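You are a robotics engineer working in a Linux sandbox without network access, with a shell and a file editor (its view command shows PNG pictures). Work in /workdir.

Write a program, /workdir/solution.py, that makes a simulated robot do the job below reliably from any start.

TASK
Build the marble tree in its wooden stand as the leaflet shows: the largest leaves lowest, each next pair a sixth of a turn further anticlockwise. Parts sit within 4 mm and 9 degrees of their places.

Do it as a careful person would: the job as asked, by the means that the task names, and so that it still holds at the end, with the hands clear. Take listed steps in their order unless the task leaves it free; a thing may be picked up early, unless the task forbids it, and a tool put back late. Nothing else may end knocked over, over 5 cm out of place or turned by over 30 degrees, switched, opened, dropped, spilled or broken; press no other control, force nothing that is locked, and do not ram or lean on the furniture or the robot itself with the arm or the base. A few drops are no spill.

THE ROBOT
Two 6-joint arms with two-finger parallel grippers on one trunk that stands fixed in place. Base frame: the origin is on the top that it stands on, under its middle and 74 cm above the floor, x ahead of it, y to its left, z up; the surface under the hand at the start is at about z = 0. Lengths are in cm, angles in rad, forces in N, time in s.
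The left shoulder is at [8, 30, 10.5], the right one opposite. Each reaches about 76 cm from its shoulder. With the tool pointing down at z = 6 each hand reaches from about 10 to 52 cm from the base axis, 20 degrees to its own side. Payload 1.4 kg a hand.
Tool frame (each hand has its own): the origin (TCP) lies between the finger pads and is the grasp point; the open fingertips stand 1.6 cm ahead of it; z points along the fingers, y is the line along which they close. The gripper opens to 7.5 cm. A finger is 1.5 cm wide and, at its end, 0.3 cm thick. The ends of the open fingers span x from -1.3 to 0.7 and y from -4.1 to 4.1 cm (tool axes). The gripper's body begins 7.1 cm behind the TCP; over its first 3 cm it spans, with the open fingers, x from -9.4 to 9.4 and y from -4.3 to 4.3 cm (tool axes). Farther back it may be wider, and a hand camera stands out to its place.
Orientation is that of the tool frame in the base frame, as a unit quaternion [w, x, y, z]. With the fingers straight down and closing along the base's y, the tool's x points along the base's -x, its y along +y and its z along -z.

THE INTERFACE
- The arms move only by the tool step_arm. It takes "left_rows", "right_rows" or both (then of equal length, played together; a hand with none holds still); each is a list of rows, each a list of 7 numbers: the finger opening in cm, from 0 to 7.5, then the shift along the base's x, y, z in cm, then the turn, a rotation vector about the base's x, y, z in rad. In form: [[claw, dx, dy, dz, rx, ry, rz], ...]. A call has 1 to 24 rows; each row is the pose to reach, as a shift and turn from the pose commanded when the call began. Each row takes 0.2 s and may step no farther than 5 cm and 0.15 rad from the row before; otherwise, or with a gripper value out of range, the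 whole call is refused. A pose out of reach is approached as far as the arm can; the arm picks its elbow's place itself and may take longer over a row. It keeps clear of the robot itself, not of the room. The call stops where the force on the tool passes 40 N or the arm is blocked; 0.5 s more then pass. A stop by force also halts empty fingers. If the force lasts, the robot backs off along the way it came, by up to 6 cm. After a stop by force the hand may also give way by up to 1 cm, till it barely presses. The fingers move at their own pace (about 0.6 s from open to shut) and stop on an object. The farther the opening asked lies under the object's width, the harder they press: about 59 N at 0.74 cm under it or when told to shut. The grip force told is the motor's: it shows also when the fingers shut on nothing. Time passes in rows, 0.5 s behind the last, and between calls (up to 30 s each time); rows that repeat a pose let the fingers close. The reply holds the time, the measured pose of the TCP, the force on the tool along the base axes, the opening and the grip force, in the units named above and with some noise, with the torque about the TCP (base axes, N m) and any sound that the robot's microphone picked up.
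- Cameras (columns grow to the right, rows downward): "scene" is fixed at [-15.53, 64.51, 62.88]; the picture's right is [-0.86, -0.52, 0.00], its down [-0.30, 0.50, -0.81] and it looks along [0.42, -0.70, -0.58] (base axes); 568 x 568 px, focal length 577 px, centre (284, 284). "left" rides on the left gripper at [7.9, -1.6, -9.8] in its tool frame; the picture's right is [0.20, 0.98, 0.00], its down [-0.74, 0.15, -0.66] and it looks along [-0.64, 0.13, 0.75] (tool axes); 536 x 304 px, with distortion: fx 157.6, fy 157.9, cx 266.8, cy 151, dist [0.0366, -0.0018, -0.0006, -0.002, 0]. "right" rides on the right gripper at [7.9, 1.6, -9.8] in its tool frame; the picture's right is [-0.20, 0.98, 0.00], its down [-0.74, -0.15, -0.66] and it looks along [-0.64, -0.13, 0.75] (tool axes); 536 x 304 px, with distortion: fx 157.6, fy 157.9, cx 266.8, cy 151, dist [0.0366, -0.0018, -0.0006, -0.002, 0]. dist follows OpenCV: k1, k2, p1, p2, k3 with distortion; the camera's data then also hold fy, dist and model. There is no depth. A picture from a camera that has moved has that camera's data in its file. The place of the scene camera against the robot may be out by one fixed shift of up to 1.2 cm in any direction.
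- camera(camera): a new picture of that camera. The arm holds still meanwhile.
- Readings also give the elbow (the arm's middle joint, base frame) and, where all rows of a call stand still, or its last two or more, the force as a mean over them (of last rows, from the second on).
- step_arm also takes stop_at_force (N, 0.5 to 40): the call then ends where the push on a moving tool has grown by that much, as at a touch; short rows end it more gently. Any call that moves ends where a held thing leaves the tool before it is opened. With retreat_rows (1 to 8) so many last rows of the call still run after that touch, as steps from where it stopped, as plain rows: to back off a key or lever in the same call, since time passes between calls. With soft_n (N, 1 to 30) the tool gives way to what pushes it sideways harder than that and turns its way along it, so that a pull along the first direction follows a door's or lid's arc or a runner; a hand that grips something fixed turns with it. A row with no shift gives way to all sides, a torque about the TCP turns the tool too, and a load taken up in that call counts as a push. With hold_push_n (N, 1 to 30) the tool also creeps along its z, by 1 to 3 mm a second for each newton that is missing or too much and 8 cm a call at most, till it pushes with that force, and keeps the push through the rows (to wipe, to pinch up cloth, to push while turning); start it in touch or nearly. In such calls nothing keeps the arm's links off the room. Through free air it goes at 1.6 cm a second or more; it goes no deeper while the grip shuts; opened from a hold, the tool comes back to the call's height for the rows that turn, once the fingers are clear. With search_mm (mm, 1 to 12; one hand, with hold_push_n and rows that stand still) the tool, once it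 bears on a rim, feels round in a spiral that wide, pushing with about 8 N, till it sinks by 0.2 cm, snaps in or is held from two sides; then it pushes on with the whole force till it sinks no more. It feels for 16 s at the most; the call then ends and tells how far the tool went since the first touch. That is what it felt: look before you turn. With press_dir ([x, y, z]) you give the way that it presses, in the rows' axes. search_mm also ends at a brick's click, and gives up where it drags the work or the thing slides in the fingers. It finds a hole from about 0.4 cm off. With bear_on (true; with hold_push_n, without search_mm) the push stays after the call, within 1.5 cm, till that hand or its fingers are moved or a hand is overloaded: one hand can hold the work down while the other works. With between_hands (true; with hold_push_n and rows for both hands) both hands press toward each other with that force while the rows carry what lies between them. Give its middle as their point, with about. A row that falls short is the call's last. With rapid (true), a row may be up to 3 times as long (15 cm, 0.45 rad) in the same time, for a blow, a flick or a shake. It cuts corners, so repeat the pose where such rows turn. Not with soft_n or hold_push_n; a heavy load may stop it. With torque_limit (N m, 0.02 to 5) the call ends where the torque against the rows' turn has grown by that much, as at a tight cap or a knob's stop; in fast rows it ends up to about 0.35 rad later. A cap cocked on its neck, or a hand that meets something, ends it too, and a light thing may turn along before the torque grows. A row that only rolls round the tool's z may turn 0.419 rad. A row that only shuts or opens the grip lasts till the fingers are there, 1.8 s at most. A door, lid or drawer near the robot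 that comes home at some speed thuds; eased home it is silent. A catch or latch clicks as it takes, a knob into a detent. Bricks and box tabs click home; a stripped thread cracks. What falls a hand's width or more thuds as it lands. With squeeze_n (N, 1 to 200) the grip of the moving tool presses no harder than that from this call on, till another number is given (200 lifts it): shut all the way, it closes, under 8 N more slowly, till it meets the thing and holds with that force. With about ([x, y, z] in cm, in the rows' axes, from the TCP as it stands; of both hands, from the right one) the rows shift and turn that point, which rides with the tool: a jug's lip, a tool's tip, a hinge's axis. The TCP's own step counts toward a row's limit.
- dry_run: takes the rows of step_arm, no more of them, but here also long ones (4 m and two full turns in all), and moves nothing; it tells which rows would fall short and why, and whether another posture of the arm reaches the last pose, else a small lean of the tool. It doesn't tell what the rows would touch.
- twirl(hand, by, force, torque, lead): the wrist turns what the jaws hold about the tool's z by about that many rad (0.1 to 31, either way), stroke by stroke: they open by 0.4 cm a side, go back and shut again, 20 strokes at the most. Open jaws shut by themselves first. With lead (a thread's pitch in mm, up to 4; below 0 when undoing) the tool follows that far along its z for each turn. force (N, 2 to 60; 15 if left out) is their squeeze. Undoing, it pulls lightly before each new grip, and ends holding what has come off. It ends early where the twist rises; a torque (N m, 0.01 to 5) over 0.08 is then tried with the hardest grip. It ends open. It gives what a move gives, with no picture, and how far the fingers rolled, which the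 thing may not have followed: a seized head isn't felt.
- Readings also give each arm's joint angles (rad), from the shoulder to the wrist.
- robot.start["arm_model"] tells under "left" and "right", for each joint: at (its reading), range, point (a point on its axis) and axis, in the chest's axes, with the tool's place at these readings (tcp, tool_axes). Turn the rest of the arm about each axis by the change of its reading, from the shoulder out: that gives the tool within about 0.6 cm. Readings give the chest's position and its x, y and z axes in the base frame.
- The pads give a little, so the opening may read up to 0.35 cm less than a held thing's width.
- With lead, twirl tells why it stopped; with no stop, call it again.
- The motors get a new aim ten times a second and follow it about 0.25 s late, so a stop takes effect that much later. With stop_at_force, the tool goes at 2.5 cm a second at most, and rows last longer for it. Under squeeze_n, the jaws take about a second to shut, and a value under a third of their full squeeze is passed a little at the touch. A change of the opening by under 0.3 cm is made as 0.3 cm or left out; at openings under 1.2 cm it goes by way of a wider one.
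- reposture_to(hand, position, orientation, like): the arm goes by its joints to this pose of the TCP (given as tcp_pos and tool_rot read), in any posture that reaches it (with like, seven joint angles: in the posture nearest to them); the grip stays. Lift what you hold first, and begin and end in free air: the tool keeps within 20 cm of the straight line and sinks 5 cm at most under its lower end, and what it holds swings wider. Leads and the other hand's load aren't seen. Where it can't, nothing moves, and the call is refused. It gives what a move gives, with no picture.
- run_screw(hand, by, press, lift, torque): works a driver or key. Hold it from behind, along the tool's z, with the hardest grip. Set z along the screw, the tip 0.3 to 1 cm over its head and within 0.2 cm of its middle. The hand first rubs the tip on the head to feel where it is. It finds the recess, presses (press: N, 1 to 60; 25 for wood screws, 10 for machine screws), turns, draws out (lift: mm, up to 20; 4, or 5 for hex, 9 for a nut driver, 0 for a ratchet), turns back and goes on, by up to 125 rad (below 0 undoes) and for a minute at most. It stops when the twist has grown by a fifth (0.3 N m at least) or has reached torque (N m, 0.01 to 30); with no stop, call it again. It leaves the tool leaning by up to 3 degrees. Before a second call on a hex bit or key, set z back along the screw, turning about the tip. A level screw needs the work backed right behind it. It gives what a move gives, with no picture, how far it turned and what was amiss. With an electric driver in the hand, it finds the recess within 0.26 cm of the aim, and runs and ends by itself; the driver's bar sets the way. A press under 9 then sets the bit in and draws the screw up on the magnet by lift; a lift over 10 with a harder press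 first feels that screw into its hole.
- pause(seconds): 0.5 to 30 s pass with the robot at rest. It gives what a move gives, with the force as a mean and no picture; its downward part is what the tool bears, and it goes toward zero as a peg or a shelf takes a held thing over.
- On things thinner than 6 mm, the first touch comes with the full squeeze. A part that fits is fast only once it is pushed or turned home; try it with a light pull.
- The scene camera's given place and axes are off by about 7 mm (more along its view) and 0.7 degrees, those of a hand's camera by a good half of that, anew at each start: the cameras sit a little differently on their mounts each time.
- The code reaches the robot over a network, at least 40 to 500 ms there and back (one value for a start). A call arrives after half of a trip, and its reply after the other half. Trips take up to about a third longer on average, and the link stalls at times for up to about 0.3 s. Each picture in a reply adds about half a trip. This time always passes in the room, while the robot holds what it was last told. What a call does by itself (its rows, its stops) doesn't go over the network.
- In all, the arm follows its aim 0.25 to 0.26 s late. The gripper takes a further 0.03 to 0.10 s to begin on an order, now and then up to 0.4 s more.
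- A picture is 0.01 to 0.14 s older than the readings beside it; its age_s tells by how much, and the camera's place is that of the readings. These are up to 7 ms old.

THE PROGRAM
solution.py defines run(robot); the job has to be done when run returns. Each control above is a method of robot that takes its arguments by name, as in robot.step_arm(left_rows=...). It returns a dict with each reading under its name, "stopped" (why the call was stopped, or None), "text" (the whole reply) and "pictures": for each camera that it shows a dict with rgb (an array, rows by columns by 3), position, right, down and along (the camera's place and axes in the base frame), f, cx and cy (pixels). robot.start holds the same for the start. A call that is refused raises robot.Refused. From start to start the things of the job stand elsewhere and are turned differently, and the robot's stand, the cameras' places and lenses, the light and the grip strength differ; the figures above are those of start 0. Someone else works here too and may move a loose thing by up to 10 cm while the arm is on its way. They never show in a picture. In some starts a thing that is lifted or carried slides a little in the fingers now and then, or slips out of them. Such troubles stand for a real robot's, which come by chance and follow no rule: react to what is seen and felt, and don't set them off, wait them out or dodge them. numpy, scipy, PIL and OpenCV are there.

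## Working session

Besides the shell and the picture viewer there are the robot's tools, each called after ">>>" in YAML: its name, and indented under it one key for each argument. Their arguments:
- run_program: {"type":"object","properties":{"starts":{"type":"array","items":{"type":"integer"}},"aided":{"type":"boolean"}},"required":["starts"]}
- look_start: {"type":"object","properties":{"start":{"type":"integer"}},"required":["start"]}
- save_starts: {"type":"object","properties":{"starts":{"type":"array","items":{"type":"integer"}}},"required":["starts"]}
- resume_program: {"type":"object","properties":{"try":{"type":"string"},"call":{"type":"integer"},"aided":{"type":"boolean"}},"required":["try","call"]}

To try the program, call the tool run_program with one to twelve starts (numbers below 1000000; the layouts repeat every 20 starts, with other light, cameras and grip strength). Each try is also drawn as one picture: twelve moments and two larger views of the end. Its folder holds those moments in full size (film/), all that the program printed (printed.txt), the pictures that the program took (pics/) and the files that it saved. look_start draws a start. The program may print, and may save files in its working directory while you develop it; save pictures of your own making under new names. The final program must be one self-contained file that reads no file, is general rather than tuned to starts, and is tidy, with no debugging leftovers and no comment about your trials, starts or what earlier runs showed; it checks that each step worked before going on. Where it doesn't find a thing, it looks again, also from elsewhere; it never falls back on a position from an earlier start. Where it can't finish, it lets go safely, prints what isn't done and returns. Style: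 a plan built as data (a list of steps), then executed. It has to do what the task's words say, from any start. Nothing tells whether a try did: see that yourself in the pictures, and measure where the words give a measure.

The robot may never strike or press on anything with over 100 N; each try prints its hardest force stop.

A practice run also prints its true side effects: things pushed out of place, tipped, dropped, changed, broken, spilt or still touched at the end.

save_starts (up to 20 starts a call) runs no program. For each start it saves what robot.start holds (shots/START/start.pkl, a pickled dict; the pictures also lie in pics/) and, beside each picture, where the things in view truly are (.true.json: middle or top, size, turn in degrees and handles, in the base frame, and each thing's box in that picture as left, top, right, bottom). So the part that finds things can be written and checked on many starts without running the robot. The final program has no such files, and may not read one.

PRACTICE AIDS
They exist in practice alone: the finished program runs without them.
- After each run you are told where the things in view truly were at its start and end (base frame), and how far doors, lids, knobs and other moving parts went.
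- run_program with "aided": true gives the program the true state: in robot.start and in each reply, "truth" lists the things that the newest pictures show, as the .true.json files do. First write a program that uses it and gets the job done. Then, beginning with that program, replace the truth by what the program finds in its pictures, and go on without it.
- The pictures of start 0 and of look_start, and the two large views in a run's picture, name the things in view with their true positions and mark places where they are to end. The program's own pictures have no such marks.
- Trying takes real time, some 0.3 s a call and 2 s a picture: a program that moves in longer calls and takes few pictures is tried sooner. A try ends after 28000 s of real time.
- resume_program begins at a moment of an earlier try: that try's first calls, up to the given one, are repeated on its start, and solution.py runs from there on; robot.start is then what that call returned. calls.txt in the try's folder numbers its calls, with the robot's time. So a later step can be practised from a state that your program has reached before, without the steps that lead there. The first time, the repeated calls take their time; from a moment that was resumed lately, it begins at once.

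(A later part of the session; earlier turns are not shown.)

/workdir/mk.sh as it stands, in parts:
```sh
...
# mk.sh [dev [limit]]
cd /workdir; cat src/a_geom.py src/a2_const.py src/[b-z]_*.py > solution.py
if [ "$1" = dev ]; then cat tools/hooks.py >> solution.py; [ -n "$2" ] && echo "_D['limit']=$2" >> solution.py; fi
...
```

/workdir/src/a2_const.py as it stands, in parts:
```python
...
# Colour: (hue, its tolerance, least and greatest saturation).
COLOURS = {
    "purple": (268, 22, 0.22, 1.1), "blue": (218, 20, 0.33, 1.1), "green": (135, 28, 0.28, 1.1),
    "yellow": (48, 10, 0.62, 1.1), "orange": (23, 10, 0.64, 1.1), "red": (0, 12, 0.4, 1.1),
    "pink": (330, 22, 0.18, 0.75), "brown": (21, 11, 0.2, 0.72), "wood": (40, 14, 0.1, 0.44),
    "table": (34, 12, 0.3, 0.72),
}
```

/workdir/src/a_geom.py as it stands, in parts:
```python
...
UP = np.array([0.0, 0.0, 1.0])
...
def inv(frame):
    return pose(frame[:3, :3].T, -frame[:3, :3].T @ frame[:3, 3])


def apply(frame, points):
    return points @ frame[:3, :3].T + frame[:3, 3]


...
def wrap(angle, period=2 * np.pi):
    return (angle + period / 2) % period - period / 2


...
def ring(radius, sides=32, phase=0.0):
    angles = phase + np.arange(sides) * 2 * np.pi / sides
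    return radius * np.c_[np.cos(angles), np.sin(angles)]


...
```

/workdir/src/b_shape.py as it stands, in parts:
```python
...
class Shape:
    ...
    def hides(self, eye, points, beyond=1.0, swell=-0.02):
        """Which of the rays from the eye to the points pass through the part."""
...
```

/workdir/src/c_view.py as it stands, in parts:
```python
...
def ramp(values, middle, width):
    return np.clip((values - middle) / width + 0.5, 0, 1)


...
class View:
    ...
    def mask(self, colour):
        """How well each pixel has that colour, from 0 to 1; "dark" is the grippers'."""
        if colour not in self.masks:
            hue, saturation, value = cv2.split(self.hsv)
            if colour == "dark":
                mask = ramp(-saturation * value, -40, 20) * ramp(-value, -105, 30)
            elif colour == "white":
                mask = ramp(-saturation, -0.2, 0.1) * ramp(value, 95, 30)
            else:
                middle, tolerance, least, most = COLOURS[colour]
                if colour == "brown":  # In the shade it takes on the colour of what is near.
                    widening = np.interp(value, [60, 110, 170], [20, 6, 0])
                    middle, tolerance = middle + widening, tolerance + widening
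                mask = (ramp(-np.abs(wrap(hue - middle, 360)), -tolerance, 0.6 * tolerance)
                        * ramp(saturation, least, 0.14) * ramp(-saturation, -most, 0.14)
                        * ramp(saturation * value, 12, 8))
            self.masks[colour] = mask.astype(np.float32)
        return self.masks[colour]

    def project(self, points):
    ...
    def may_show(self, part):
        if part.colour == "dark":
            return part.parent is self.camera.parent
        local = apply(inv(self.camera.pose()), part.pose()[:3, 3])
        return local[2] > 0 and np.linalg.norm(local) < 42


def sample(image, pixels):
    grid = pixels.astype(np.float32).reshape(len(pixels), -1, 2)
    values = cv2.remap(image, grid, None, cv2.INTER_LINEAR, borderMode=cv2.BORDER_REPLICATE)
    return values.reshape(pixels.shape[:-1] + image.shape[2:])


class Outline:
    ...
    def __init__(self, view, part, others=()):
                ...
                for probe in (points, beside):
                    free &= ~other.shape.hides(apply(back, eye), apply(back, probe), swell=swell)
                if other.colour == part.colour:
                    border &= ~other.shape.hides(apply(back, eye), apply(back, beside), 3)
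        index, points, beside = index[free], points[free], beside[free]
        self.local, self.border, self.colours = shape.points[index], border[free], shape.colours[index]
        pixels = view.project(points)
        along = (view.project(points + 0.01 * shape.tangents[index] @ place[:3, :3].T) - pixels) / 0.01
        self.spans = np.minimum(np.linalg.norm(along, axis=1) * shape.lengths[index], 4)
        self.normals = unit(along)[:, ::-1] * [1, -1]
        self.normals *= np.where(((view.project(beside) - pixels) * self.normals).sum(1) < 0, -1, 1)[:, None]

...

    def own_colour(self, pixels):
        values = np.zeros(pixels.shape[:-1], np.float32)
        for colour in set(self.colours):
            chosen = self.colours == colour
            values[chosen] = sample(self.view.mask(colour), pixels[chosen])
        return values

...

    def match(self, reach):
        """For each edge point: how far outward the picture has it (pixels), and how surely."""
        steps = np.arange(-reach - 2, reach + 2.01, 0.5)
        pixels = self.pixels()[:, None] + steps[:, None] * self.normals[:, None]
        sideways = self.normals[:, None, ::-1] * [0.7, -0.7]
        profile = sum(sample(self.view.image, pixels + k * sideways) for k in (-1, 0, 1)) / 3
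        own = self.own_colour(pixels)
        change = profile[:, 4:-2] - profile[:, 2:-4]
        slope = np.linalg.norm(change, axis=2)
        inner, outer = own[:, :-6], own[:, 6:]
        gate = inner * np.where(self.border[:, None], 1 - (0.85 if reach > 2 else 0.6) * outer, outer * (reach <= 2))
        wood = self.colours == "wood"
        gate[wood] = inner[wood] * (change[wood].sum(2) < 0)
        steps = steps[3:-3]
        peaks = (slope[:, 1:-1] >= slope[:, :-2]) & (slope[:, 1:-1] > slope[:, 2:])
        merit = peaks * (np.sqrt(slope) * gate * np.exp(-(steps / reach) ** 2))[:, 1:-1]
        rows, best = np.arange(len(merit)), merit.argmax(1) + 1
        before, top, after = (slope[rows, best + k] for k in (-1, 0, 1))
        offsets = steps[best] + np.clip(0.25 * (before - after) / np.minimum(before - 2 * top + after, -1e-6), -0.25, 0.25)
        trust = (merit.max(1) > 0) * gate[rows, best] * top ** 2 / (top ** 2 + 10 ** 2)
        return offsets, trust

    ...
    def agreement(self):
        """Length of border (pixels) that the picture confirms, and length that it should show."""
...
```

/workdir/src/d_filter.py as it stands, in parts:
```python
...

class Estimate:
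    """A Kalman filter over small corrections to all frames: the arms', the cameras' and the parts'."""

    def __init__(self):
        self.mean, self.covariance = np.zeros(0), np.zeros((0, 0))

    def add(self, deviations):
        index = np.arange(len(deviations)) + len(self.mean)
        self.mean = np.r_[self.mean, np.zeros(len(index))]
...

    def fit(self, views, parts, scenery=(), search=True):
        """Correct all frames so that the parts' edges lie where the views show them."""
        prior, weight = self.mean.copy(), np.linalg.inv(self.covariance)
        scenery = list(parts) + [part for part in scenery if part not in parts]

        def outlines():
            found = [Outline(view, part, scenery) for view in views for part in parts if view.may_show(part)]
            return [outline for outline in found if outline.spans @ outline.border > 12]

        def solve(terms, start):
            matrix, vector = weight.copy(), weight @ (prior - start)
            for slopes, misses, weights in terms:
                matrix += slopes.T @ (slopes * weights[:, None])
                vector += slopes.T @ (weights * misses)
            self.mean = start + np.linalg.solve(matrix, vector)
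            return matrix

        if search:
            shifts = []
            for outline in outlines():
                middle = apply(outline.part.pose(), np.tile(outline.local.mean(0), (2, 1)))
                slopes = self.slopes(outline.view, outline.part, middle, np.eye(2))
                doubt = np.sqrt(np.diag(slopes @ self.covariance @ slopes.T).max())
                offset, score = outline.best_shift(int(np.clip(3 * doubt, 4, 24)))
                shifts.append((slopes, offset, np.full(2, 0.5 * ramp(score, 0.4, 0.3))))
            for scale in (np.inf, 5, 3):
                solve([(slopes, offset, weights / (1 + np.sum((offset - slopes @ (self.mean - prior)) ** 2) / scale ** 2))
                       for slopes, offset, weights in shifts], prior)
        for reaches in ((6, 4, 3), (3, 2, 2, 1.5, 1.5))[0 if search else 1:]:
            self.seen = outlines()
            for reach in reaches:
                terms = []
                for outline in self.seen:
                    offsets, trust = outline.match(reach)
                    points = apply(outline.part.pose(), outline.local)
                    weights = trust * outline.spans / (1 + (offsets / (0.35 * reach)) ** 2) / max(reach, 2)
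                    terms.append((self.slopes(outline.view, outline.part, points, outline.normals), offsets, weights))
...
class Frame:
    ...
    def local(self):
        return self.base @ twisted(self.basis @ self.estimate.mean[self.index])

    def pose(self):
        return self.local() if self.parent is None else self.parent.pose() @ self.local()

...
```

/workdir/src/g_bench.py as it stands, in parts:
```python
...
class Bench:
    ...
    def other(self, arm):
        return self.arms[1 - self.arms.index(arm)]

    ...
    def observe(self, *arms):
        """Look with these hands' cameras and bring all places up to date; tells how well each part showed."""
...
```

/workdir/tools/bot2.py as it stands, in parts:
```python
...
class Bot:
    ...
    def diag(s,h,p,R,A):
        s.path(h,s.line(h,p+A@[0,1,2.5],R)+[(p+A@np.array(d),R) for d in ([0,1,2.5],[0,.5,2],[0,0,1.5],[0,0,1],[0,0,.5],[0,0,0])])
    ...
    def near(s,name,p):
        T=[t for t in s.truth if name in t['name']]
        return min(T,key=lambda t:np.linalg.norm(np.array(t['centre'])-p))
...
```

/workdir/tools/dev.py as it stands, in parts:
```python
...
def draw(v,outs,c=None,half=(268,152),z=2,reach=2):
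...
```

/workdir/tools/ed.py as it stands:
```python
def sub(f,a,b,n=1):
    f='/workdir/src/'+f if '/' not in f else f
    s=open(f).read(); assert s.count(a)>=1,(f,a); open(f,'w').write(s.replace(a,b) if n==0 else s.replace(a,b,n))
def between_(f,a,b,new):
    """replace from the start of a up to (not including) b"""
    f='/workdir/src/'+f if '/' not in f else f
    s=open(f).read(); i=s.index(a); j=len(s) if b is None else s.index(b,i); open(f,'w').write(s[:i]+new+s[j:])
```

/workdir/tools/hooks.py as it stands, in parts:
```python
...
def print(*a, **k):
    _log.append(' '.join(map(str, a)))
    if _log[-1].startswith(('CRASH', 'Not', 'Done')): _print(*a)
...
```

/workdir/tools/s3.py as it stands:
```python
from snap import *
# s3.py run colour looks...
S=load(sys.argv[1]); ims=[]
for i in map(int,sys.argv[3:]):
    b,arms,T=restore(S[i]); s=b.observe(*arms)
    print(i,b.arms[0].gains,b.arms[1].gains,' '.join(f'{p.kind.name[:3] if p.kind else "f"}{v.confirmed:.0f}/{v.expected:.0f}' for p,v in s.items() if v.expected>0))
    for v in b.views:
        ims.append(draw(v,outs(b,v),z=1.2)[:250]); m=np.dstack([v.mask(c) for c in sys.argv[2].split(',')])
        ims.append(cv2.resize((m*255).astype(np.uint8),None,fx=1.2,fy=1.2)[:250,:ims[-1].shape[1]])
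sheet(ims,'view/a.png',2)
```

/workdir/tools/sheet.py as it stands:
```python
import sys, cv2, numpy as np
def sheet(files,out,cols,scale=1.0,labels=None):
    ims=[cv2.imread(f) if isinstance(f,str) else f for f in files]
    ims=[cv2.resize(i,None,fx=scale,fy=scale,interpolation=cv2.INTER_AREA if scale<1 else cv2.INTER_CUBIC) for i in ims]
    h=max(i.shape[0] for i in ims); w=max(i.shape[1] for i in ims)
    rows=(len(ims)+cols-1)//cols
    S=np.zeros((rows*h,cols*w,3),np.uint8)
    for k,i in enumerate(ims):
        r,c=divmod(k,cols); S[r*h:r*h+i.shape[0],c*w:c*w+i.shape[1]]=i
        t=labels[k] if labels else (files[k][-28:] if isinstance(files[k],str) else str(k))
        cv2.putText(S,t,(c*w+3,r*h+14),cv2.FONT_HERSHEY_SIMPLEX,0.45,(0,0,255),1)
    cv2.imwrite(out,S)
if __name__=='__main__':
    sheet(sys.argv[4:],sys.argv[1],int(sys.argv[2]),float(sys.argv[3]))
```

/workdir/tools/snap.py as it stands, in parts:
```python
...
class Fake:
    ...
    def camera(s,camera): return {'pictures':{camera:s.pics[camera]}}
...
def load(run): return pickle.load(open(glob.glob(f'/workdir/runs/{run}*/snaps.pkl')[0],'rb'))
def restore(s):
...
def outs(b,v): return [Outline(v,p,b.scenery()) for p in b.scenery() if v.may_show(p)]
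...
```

```bash
cd /workdir; cut -c1-330 view/sim.txt
```

```text
1 calls 203 rows 1513 cpu 15 
2 calls 203 rows 1535 cpu 18 
3 calls 203 rows 1554 cpu 15 
5 calls 175 rows 1327 cpu 16 [107]Trying another viewpoint: the arm fell short. [107]Trying another viewpoint: there is no free way. [138]Trying another viewpoint: the arm fell short. [175]Trouble: no hand can take the trunk piece to the tree. [175]Trouble: no hand can take the trunk piece to the tree. [175]Trouble: no hand can 
6 calls 204 rows 1527 cpu 17 
7 calls 204 rows 1529 cpu 17 
8 calls 203 rows 1486 cpu 17 
9 calls 203 rows 1523 cpu 21 
10 calls 222 rows 1833 cpu 26 [104]Trying another viewpoint: there is no free way. [165]Trying another viewpoint: the arm fell short. [166]Trying another viewpoint: the arm fell short. [198]Trying another viewpoint: the arm fell short.
11 calls 204 rows 1539 cpu 16 
12 calls 203 rows 1492 cpu 14 
13 calls 204 rows 1557 cpu 18 [120]Trying another viewpoint: the arm fell short.
14 calls 65 rows 479 cpu 4 [65]Trouble: no hand can take the blue leaf pair to the tree. [65]Trouble: no hand can take the blue leaf pair to the tree. [65]Trouble: no hand can take the blue leaf pair to the tree. [65]Trouble: no hand can take the blue leaf pair to the tree. [65]Not done: Step(action=<function Builder.add at 0x7f
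15 calls 204 rows 1472 cpu 14 
16 calls 159 rows 1232 cpu 6 [93]Trouble: the blue leaf pair was not found. [115]Trouble: the blue leaf pair was not found. [137]Trouble: the blue leaf pair was not found. [159]Trouble: the blue leaf pair was not found. [159]Not done: Step(action=<function Builder.add at 0x7fbf0951cd60>, kind=Kind(name='blue leaf pair', shape=<d
17 calls 267 rows 2144 cpu 17 [79]Trying another viewpoint: the arm fell short. [140]Trying another viewpoint: the arm fell short. [142]Trying another viewpoint: the arm fell short. [201]Trouble: the trunk piece was not found. [223]Trouble: the trunk piece was not found. [245]Trouble: the trunk piece was not found. [267]Trouble:
18 calls 205 rows 1481 cpu 13 
19 calls 204 rows 1571 cpu 9 
```

```bash
cd /workdir; cat > tools/dbg.sh <<'E'
#!/bin/bash
# dbg.sh run from to
sed 's/ lead .*F / F /; s/  */ /g' /workdir/runs/$1*/debug.txt | grep -v '^ sta\[\|^ pur\[' | cut -c1-150 | sed -n "$2,$3p"
E
chmod +x tools/dbg.sh; for r in 0 4 8; do echo "-- $r"; grep -a '^Tr\|^==' runs/019_start$r/debug.txt | cut -c1-100; done; tools/dbg.sh 019_start8 14 70
```

```text
-- 0
== find_parts None call0 t=None real=0
== study_stand None call7 t=12.6 real=17
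== add trunk piece call13 t=22.3 real=29
== add purple leaf pair call38 t=71.6 real=102
== add trunk piece call82 t=158.5 real=243
Trouble: the part has slipped out of the fingers.
== add blue leaf pair call123 t=240.5 real=370
== add trunk piece call149 t=293.6 real=454
Trouble: the trunk piece is not where it was seen.
Trouble: the arm fell short.
Trouble: the arm fell short.
Trouble: the arm fell short.
-- 4
== find_parts None call0 t=None real=0
== study_stand None call29 t=56.3 real=68
== add trunk piece call35 t=67.2 real=84
Trouble: the trunk piece does not show in the fingers.
Trouble: the tree does not show where it was.
Trouble: the trunk piece does not show in the fingers.
Trouble: the trunk piece does not go onto the peg.
-- 8
== find_parts None call0 t=None real=0
== study_stand None call6 t=10.1 real=15
== add trunk piece call12 t=17.6 real=26
Trouble: the trunk piece does not show in the fingers.
Trouble: the trunk piece does not show in the fingers.
Trouble: the trunk piece does not show in the fingers.
Trouble: the trunk piece does not sit right.
 look#6 call17 r sta0.27 bud0.56 tru0.72 tru0.60 tru0.85 tru?0.21 tru0.55 tru0.55
 ABS [ 0.7 0.08 -0.06 0.88 0.49 0. ]
 settle call18 miss [ 0.12 -0.07 0.08] [-0.18 -0.44 -0.15] F [0.7, 0.2, 0.1] w 3.01
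 settle call19 miss [-0.04 -0.01 0.12] [-0.18 -0.44 -0.15] F [0.1, -0.3, 0.4] w 3.01
 grasp call20 miss [ 0.06 -0.01 -0.04] [-0.16 -0.16 0.03] F [0.5, -0.4, 0.0] w 3.01
 settle call26 miss [0.02 0.07 0.12] [ 0.09 -0.23 -0.21] F [0.2, 0.7, 0.8] w 1.08
 look#7 call28 lr sta0.43 pur0.70 yel?0.31 ora0.64 tru0.62 tru?0.21
 REL [ 0.16 0.17 -0.31 -0.09] lean [0.79 1. ] host [1.24 0.29 0. ]
 settle call29 miss [-0.02 0.09 0.17] [-0.23 -0.37 -0.17] F [1.7, -0.5, 0.6] w 1.08
 settle call30 miss [ 0.02 -0.03 -0.13] [-0.2 -0.37 -0.27] F [0.6, 0.5, 0.2] w 1.08
 settle call31 miss [ 0.04 0.06 -0.11] [-0.2 -0.26 -0.26] F [-0.2, 0.2, 0.9] w 1.08
 settle call32 miss [-0.01 -0.05 0.02] [-0.2 -0.37 -0.27] F [-0.9, 0.9, 0.0] w 1.08
 look#8 call34 lr sta0.42 pur0.61 ora0.65 tru0.48 tru?0.17
 REL [ 0.11 0.12 -0.23 -0.22] lean [1.21 0. ] host [1.19 0.3 0. ]
Trouble: the trunk piece does not show in the fingers.
 settle call38 miss [0.03 0.05 0.13] [-0.14 -0.3 -0.32] F [-0.2, 0.8, 0.3] w 1.08
 look#9 call40 lr sta0.41 pur0.70 ora0.58 tru0.59 tru?0.16 yel0.64
 REL [ 0.22 0.26 -0.38 0.09] lean [0.91 1. ] host [0.82 0.31 0. ]
 settle call41 miss [-0.01 0.01 0.03] [-0.18 -0.47 -0.1 ] F [-0.3, 1.2, 1.4] w 1.08
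 look#10 call43 lr sta0.40 pur0.72 yel0.59 ora0.62 tru0.43 tru?0.27
 REL [ 0.28 0.19 -0.38 0.09] lean [1.12 1. ] host [0.57 0.35 0. ]
Trouble: the trunk piece does not show in the fingers.
 settle call47 miss [-0.07 -0.01 -0.12] [-0.17 -0.31 -0.08] F [0.3, 0.7, 1.2] w 1.08
 look#11 call49 lr sta0.41 pur0.69 yel0.57 ora0.65 tru0.65 tru?0.13
 REL [ 0.2 0.18 -0.26 0.07] lean [0.58 1. ] host [0.47 0.37 0. ]
 settle call50 miss [-0.05 -0.09 -0.07] [-0.29 -0.18 0.01] F [0.1, 1.1, -0.1] w 1.08
 settle call51 miss [ 0.06 -0.03 0.05] [-0.29 -0.29 0. ] F [-1.2, 0.4, 0.5] w 1.08
 settle call52 miss [0.04 0.07 0.03] [-0.29 -0.18 0.01] F [0.5, 0.2, 0.7] w 1.08
 settle call53 miss [ 0.11 -0.04 0.04] [-0.4 -0.28 -0.02] F [0.0, -0.4, 0.4] w 1.08
 settle call54 miss [-0.08 0.01 -0.1 ] [-0.39 -0.04 -0.05] F [0.5, 0.3, 0.0] w 1.08
 look#12 call56 lr sta0.38 pur0.66 yel0.54 ora0.62 tru0.45 tru?0.18
 REL [ 0.2 0.16 -0.27 0.05] lean [0.56 1. ] host [0.35 0.37 0. ]
Trouble: the trunk piece does not show in the fingers.
 settle call60 miss [-0.13 0.06 -0.19] [-0.2 0.08 0.08] F [0.5, 0.1, 0.4] w 1.08
 look#13 call62 lr sta0.43 pur1.00 yel0.71 ora0.58 tru0.06 tru0.58 tru?0.12 tru?0.25
 REL [ 0.31 0.31 -0.42 0.06] lean [0.72 1. ] host [0.31 0.38 0. ]
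 settle call63 miss [ 0.04 -0.03 0.25] [-0.2 -0.32 -0.13] F [0.2, 0.6, 0.4] w 1.08
 settle call64 miss [0.05 0.16 0.06] [-0.2 -0.21 -0.12] F [0.3, 0.3, 0.9] w 1.08
 settle call65 miss [-0.08 -0.15 -0.12] [-0.19 -0.09 -0.11] F [0.0, -0.4, -0.8] w 1.08
 settle call66 miss [ 0.03 -0.02 -0. ] [-0.22 -0.2 -0.02] F [0.2, -0.6, -0.4] w 1.08
 look#14 call68 lr sta0.41 pur0.99 yel0.60 ora0.59 tru0.51 tru?0.31 tru?0.26
 REL [ 0.22 0.27 -0.38 1.05] lean [0.62 1. ] host [0.21 0.38 0. ]
 line_up call68 miss [ 0.02 -0.03 0.07] [-0.18 -0.25 0.05] F [0.2, -0.6, -0.4] w 1.08
 go call69 miss [0.33 0.01 0.67] [-0.18 -1.08 -0.03] F [0.4, 0.4, 6.9] w 1.08
 go call70 miss [ 0.39 0.15 -0.16] [ 0.34 -1.06 -0.35] F [-0.5, 0.7, -0.3] w 1.08
 go call71 miss [ 0.4 0.1 -0.17] [ 0.32 -1.08 -0.19] F [0.0, 0.2, 0.7] w 1.08
 look#15 call75 lr sta0.43 pur0.95 yel0.70 ora0.56 tru0.50 tru?0.11 tru0.92
 REL [ 0.13 0.12 -0.33 0.78] lean [0.67 0. ] host [-0.1 0.15 0. ]
Trouble: the trunk piece does not sit right.
Not done: Step(action=<function Builder.add at 0x7f8d9f58b7e0>, kind=Kind(name='trunk piece', shape=<<run_path>.Shape object at 0x7f8d9fd33890>, colou
```

```bash
cd /workdir && cat > tools/s4.py <<'E'
from snap import *
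# s4.py zoom run:look ...   crops round the peg
z=float(sys.argv[1]); ims=[]
for a in sys.argv[2:]:
    r,i=a.split(':'); S=load(r); b,arms,T=restore(S[int(i)]); s=b.observe(*arms)
    print(a,' '.join(f'{p.kind.name[:3] if p.kind else "f"}{v.confirmed:.0f}/{v.expected:.0f}' for p,v in s.items() if v.expected>0))
    held=[a.held for a in b.arms if a.held]
    for v in b.views:
        c=v.project((held[0].pose()[:3,3] if held else apply(b.tree[-1].pose(),2*UP)))
        ims.append(draw(v,outs(b,v),c,(320/z,170/z),z))
sheet(ims,'view/a.png',2)
E
python3 tools/s4.py 3.5 019_start8:8 019_start8:14 019_start4:17; tools/dbg.sh 019_start4 20 60 | grep -a 'look\|REL\|Tr'
```

```text
019_start8:8 sta342/805 pur111/181 ora74/114 tru81/170 f79/86 f45/48 f40/46 f56/61 tru12/71
019_start8:14 sta424/1041 pur101/102 yel49/81 ora66/112 tru81/161 f81/86 f47/47 f38/46 f59/63 tru25/81 tru24/92
019_start4:17 sta318/771 pur354/470 blu119/130 ora93/182 tru15/109 tru102/172 tru2/107 f88/88 f47/49 f33/38 f56/58 yel27/100
 look#14 call40 r bud0.61 tru0.55 tru0.55 tru0.60 tru0.56 tru0.75 tru0.86
 look#15 call50 lr sta0.42 pur0.87 blu0.93 ora0.54 tru0.61 yel?0.22
 REL [-0.38 -0.18 0.46 -2.19] lean [0.41 2. ] host [3.13 0.3 0. ]
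 look#16 call54 lr sta0.38 pur0.82 blu0.91 ora0.49 tru0.46
 REL [-0.33 -0.14 0.44 -1.52] lean [0.51 3. ] host [3.39 0.29 0. ]
Trouble: the trunk piece does not show in the fingers.
 look#17 call60 lr sta0.41 pur0.75 blu0.92 ora0.51 tru?0.14 tru0.59 tru?0.02 yel?0.27
 REL [-0.4 -0.2 0.55 -2.08] lean [1.74 3. ] host [3.43 0.29 0. ]
 look#18 call67 lr sta0.32 pur0.44 blu0.93 ora0.49 tru0.68 tru?0.17
 REL [-0.42 -0.19 0.54 -1.79] lean [0.97 2. ] host [3.37 0.3 0. ]
Trouble: the tree does not show where it was.
 look#19 call73 lr sta0.38 pur0.72 blu0.95 ora0.47 tru0.63 tru?0.09 yel?0.33
 REL [-0.38 -0.24 0.69 -2.01] lean [1.78 2. ] host [3.41 0.3 0. ]
 look#20 call80 lr sta0.33 pur0.43 blu0.94 ora0.41 tru0.46 tru0.50 yel?0.38
 REL [-0.41 -0.27 0.65 -1.96] lean [1.02 1. ] host [3.35 0.29 0. ]
Trouble: the trunk piece does not show in the fingers.
 look#21 call86 lr sta0.42 pur0.70 blu0.90 ora0.38 tru?0.14 tru0.71 tru?0.12
 REL [-0.41 -0.21 0.18 -2.08] lean [0.08 1. ] host [3.51 0.29 0. ]
```

View /workdir/view/a.png

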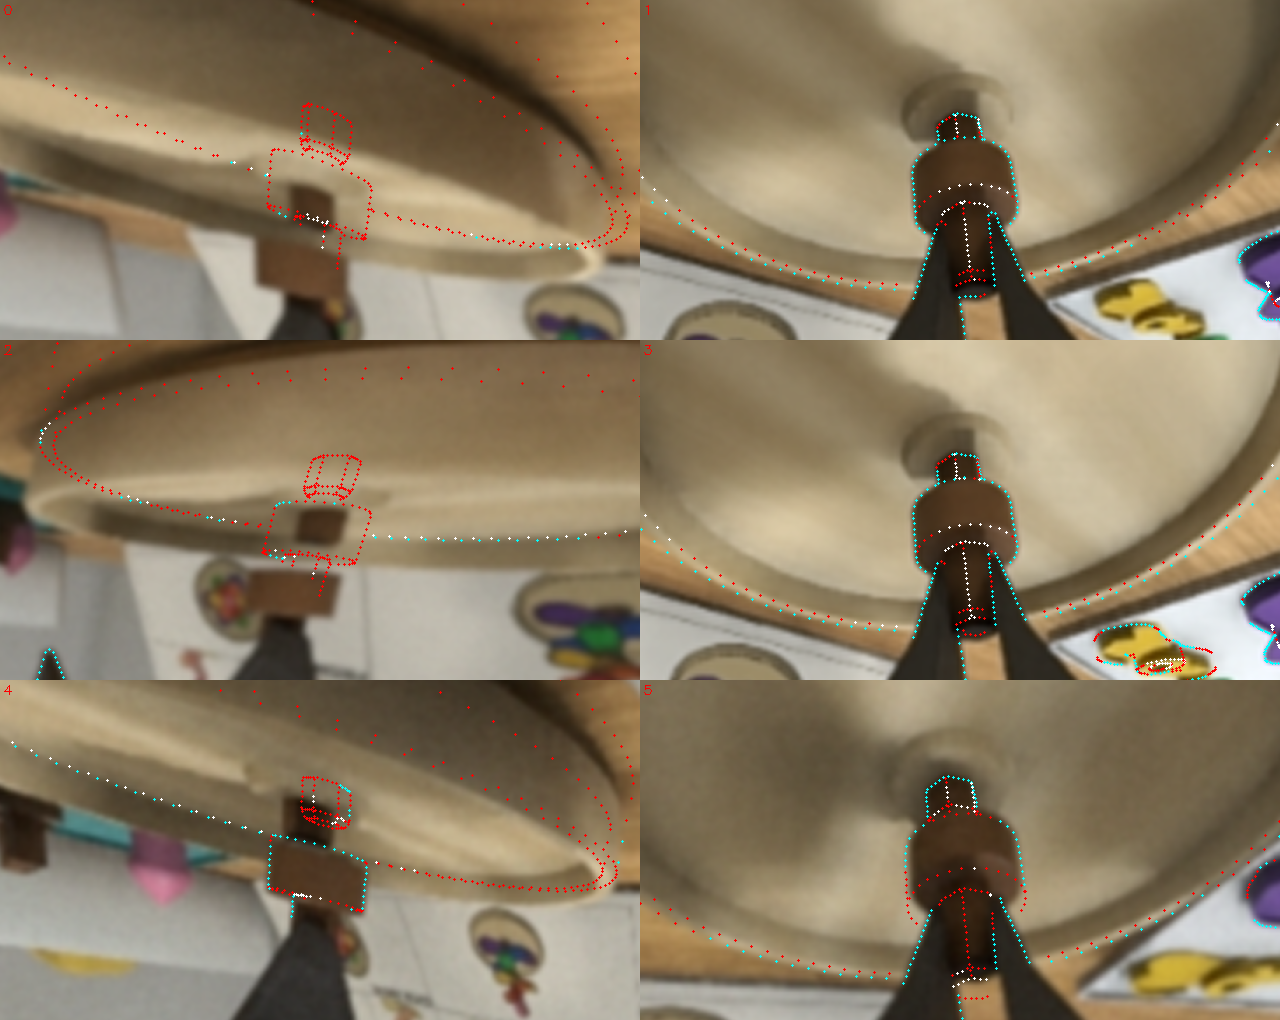

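```bash
cd /workdir
cat > tools/c1.py <<'E'
from snap import *
import collections
D=collections.defaultdict(list); rng=np.random.default_rng(0)
def rays(v):
    g=np.stack(np.meshgrid(np.arange(536),np.arange(304)),-1).reshape(-1,1,2).astype(np.float32)
    K=np.array([[v.focal[0],0,v.centre[0]],[0,v.focal[1],v.centre[1]],[0,0,1]])
    u=cv2.undistortPoints(g,K,v.distortion)[:,0]; return np.c_[u,np.ones(len(u))]
def region(v,R,p):
    eye=v.camera.pose()[:3,3]; px=v.project(apply(p.pose(),p.shape.points)); m=np.zeros((304,536),bool)
    x0,y0=np.clip(px.min(0)-3,0,[535,303]).astype(int); x1,y1=np.clip(px.max(0)+3,0,[535,303]).astype(int)
    if p.colour=='dark': x0,y0,x1,y1=100,60,436,303
    if x1-x0<3 or y1-y0<3: return m
    P=apply(inv(p.pose())@v.camera.pose(),R.reshape(304,536,3)[y0:y1,x0:x1].reshape(-1,3)*60)
    m[y0:y1,x0:x1]=p.shape.hides(apply(inv(p.pose()),eye),P).reshape(y1-y0,-1); return m
k3=np.ones((3,3),np.uint8)
for run in ('015','019_start0','019_start4','019_start8','018_start12'):
    S=load(run)
    for s in S[:45:1 if len(S)<12 else 2]:
        b,arms,T=restore(s); b.observe(*arms)
        for v in b.views:
            R=rays(v); O=[o for o in outs(b,v) if len(o)]; M={o.part:region(v,R,o.part) for o in O}; allm=sum(m.astype(int) for m in M.values())
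            for o in O:
                a=o.agreement()
                if a[1]<40 or a[0]<(.55 if o.part.colour!='wood' else .6)*a[1]: continue
                if o.part.colour=='wood':
                    px=v.project(apply(o.part.pose(),np.c_[ring(9.3,64),np.full(64,2.45)])); m=np.zeros((304,536),np.uint8); cv2.fillPoly(m,[px.astype(np.int32)],1)
                    m=cv2.erode(((m>0)&(allm==0)).astype(np.uint8),k3,iterations=4); x=v.image[m>0]
                    if len(x): D['wood'].append(x[rng.integers(0,len(x),300)])
                m=cv2.erode((M[o.part]&(allm==1)).astype(np.uint8),k3); x=v.image[(m>0)&(cv2.erode(m,k3,iterations=3)==0)]
                if len(x): D['peg' if o.part.colour=='wood' else o.part.colour].append(x[rng.integers(0,len(x),100)])
            x=v.image[:200][allm[:200]==0]; D['other'].append(x[rng.integers(0,len(x),500)])
pickle.dump({k:np.vstack(v) for k,v in D.items()},open('view/colours.pkl','wb'))
E
cat > tools/c2.py <<'E'
from dev import *
D=pickle.load(open('view/colours.pkl','rb'))
col=dict(other=(170,170,170),wood=(120,200,220),dark=(0,0,0),purple=(200,0,150),blue=(255,80,0),green=(0,170,0),yellow=(0,210,255),orange=(0,120,255),red=(0,0,230),pink=(220,130,255),brown=(20,60,110),peg=(0,100,100))
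A=np.full((600,1280,3),255,np.uint8)
for k,c in col.items():
    x=D[k][np.random.permutation(len(D[k]))[:12000 if k=='other' else 2500]]+8; a,b=np.log(x[:,0]/x[:,1]),np.log(x[:,2]/x[:,1]); v=x.max(1)
    for i,j in zip((240+a*230).astype(int),(250-b*230).astype(int)): cv2.circle(A,(min(i,639),j),0 if k=='other' else 1,c,-1)
    if k in ('other','wood','brown','peg','dark','orange'):
        for i,j in zip((760+a*500).astype(int)[b<.1],(590-v*2.2).astype(int)[b<.1]): cv2.circle(A,(max(i,640),j),0 if k in('other','brown') else 1,c,-1)
    print(k,len(D[k]),np.percentile(a,[5,50,95]),np.percentile(b,[5,50,95]),np.percentile(v,[5,50,95]))
cv2.imwrite('view/a.png',A)
E
time python3 tools/c1.py; python3 tools/c2.py
```

```text
other 48000 [-0.12  0.08  0.25] [-0.45 -0.18  0.01] [ 64.71 177.9  237.24]
wood 14700 [0.03 0.1  0.14] [-0.3  -0.23 -0.15] [ 94.92 163.93 227.09]
dark 17500 [-0.02  0.07  0.18] [-0.27 -0.1  -0.01] [ 39.16  58.82 213.33]
purple 6900 [0.16 0.27 0.39] [0.31 0.52 0.7 ] [ 61.71 105.37 171.46]
blue 3200 [-0.53 -0.35 -0.18] [0.33 0.47 0.59] [ 73.75 140.31 202.14]
green 1400 [-1.23 -0.99 -0.65] [-0.81 -0.69 -0.5 ] [ 93.99 163.67 204.65]
yellow 2800 [0.12 0.18 0.24] [-1.55 -1.04 -0.61] [105.87 182.36 244.52]
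orange 2600 [0.44 0.57 0.76] [-0.88 -0.59 -0.31] [ 87.61 173.64 240.44]
red 1200 [0.62 0.87 1.11] [-0.11 -0.06 -0.02] [ 98.06 172.32 218.6 ]
pink 1800 [0.21 0.43 0.48] [0.14 0.18 0.21] [ 69.94 146.76 227.52]
brown 11500 [0.02 0.26 0.34] [-0.44 -0.32 -0.14] [ 41.5   75.31 117.46]
peg 2500 [0.25 0.31 0.36] [-0.55 -0.44 -0.28] [ 48.44  71.62 150.22]
real	1m17.759s
user	2m20.751s
sys	0m0.552s
```

View /workdir/view/a.png

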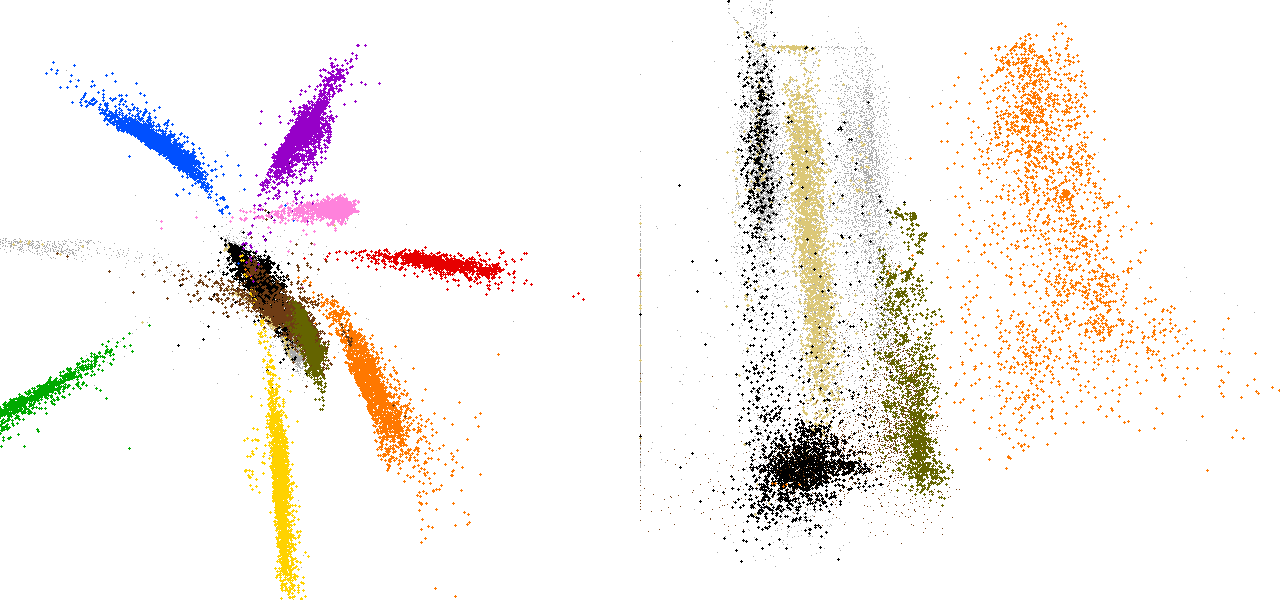

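```bash
cd /workdir/tools && cp -r ../src ../view/src_before_lock && python3 - <<'E'
from ed import *
between_('c_view.py','''            elif colour == "white":''','''            self.masks[colour] =''','''            elif colour == "brown":  # Redder than wood that is as bright; in the shade it takes on what is near.
                red, _, blue = cv2.split(np.log((self.image + 8) / (self.image[..., 1:2] + 8)))
                lit = ramp(red - 0.0009 * np.maximum(value - 70, 0), 0.18, 0.08) * ramp(-blue, 0.08, 0.08)
                shaded = 0.7 * ramp(-value, -62, 16) * ramp(-blue, 0.17, 0.08) * ramp(red, -0.2, 0.1)
                mask = np.maximum(lit, shaded) * ramp(-red, -0.47, 0.1) * ramp(blue, -0.72, 0.12)
            else:
                middle, tolerance, least, most = COLOURS[colour]
                mask = (ramp(-np.abs(wrap(hue - middle, 360)), -tolerance, 0.6 * tolerance)
                        * ramp(saturation, least, 0.14) * ramp(-saturation, -most, 0.14)
                        * ramp(saturation * value, 12, 8))
''')
between_('a2_const.py','COLOURS = {',None,'''COLOURS = {
    "purple": (268, 22, 0.22, 1.1), "blue": (218, 20, 0.3, 1.1), "green": (135, 28, 0.28, 1.1),
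    "yellow": (50, 9, 0.5, 1.1), "orange": (22, 10, 0.55, 1.1), "red": (0, 12, 0.4, 1.1),
    "pink": (330, 22, 0.18, 0.75), "wood": (40, 14, 0.1, 0.44), "table": (34, 12, 0.3, 0.72),
}
''')
sub('c_view.py','''        if part.colour == "dark":
            return part.parent is self.camera.parent
''','')
sub('c_view.py','''shape.lengths[index], 4)
''','''shape.lengths[index], 4)
        self.spans[self.colours == "wood"] *= 0.25  # Wood on wood is a poor guide.
''')
between_('c_view.py','    def own_colour','    def match','''    def own_colour(self, pixels, index=slice(None)):
        values, colours = np.zeros(pixels.shape[:-1], np.float32), self.colours[index]
        for colour in set(colours):
            values[colours == colour] = sample(self.view.mask(colour), pixels[colours == colour])
        return values

    def patches(self):
        """The border points by colour, thinned out."""
        for colour in set(self.colours):
            index = np.flatnonzero(self.border & (self.colours == colour))
            if self.spans[index].sum() > 12:
                yield index[::1 + len(index) // 70], self.spans[index].sum()

    def scores(self, index, shifts):
        """How well these border points lie on the picture after each shift, from 0 to 1."""
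        pixels, normals = self.pixels()[index, None] + shifts, self.normals[index, None]
        inner, outer = (self.own_colour(pixels + depth * normals, index) for depth in (-1.7, 1.7))
        contrast = np.linalg.norm(sample(self.view.image, pixels + 1.2 * normals)
                                  - sample(self.view.image, pixels - 1.2 * normals), axis=2)
        merit = inner * (0.2 + 0.4 * (1 - outer) + 0.4 * contrast / (contrast + 20))
        return self.spans[index] @ merit / self.spans[index].sum()

''')
sub('c_view.py','''        gate[wood] = inner[wood] * (change[wood].sum(2) < 0)''','''        gate[wood] = inner[wood] * np.where(change[wood].sum(2) < 0, 1, 0.4 * (reach <= 2))''')
between_('d_filter.py','''        if search:
            shifts = []''','''        for reaches in''','''        if search:
            found = outlines()
            solve([term for view in views for term in self.lock([o for o in found if o.view is view])], prior)
''')
sub('d_filter.py','''    def fit(self, views''','''    def lock(self, outlines):
        """Shifts that lay the outlines of one view roughly onto the picture and that agree with each other."""
        patches = []
        for outline in outlines:
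            for index, length in outline.patches():
                middle = apply(outline.part.pose(), np.tile(outline.local[index].mean(0), (2, 1)))
                slopes = self.slopes(outline.view, outline.part, middle, np.eye(2))
                radius = int(np.clip(5 * np.sqrt(np.diag(slopes @ self.covariance @ slopes.T).max()), 4, 40))
                steps = np.arange(-radius, radius + 1, 1 + (radius > 12))
                shifts = np.stack(np.meshgrid(steps, steps), -1).reshape(-1, 2)
                gains = np.sqrt(min(length, 200)) * 3 * (outline.scores(index, shifts) - 0.42)
                noise = 1 + 0.03 * np.ptp(outline.pixels()[index], axis=0).max()
                patches.append(Patch(slopes, shifts, gains, noise))
        if not patches:
            return []
        patches.sort(key=lambda patch: -patch.gains.max())
        slopes = np.vstack([patch.slopes for patch in patches])
        joint = 2 * slopes @ self.covariance @ slopes.T + np.diag(np.repeat([patch.noise ** 2 for patch in patches], 2))

        def grow(first, peak):
            mean, covariance, total, terms = np.zeros(len(joint)), joint, 0.0, []
            for i in [first] + [i for i in range(len(patches)) if i != first]:
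                patch, own = patches[i], slice(2 * i, 2 * i + 2)
                misses, weight = patch.shifts - mean[own], np.linalg.inv(covariance[own, own])
                merits = patch.gains - 0.5 * (misses @ weight * misses).sum(1)
                best = peak if i == first else merits.argmax()
                if merits[best] > 0 or i == first:
                    gain = covariance[:, own] @ weight
                    mean, covariance = mean + gain @ misses[best], covariance - gain @ covariance[own]
                    total += merits[best]
                    terms.append((patch.slopes, patch.shifts[best], np.full(2, patch.noise ** -2)))
            return total, terms

        return max([(0.0, [])] + [grow(i, peak) for i, patch in enumerate(patches) for peak in patch.peaks()],
                   key=lambda result: result[0])[1]

    def fit(self, views''')
sub('d_filter.py','''class Estimate:''','''class Patch(namedtuple("Patch", "slopes shifts gains noise")):
    """A piece of outline, and what speaks for each shift of it in the picture."""

    def peaks(self):
        gains = self.gains.copy()
        for _ in range(3):
            best = gains.argmax()
            if gains[best] > 0:
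                yield best
            gains[np.linalg.norm(self.shifts - self.shifts[best], axis=1) < 6] = 0


class Estimate:''')
E
cd ..; python3 tools/s4.py 3.5 019_start8:7 019_start8:13 019_start4:15
```

```text
019_start8:7 sta208/301 pur178/187 yel330/368 ora105/114 tru138/156 tru14/21 tru1/94 f125/134 f80/88 f72/85 f95/97
019_start8:13 sta199/331 pur100/102 yel65/81 ora83/94 tru1/60 tru144/160 tru15/97 f121/195 f158/184 f97/113 f90/91 tru10/158
019_start4:15 sta189/285 pur298/329 blu147/153 ora127/175 tru18/49 tru145/164 tru39/60 f149/149 f98/99 f103/116 f88/97 yel70/90
```

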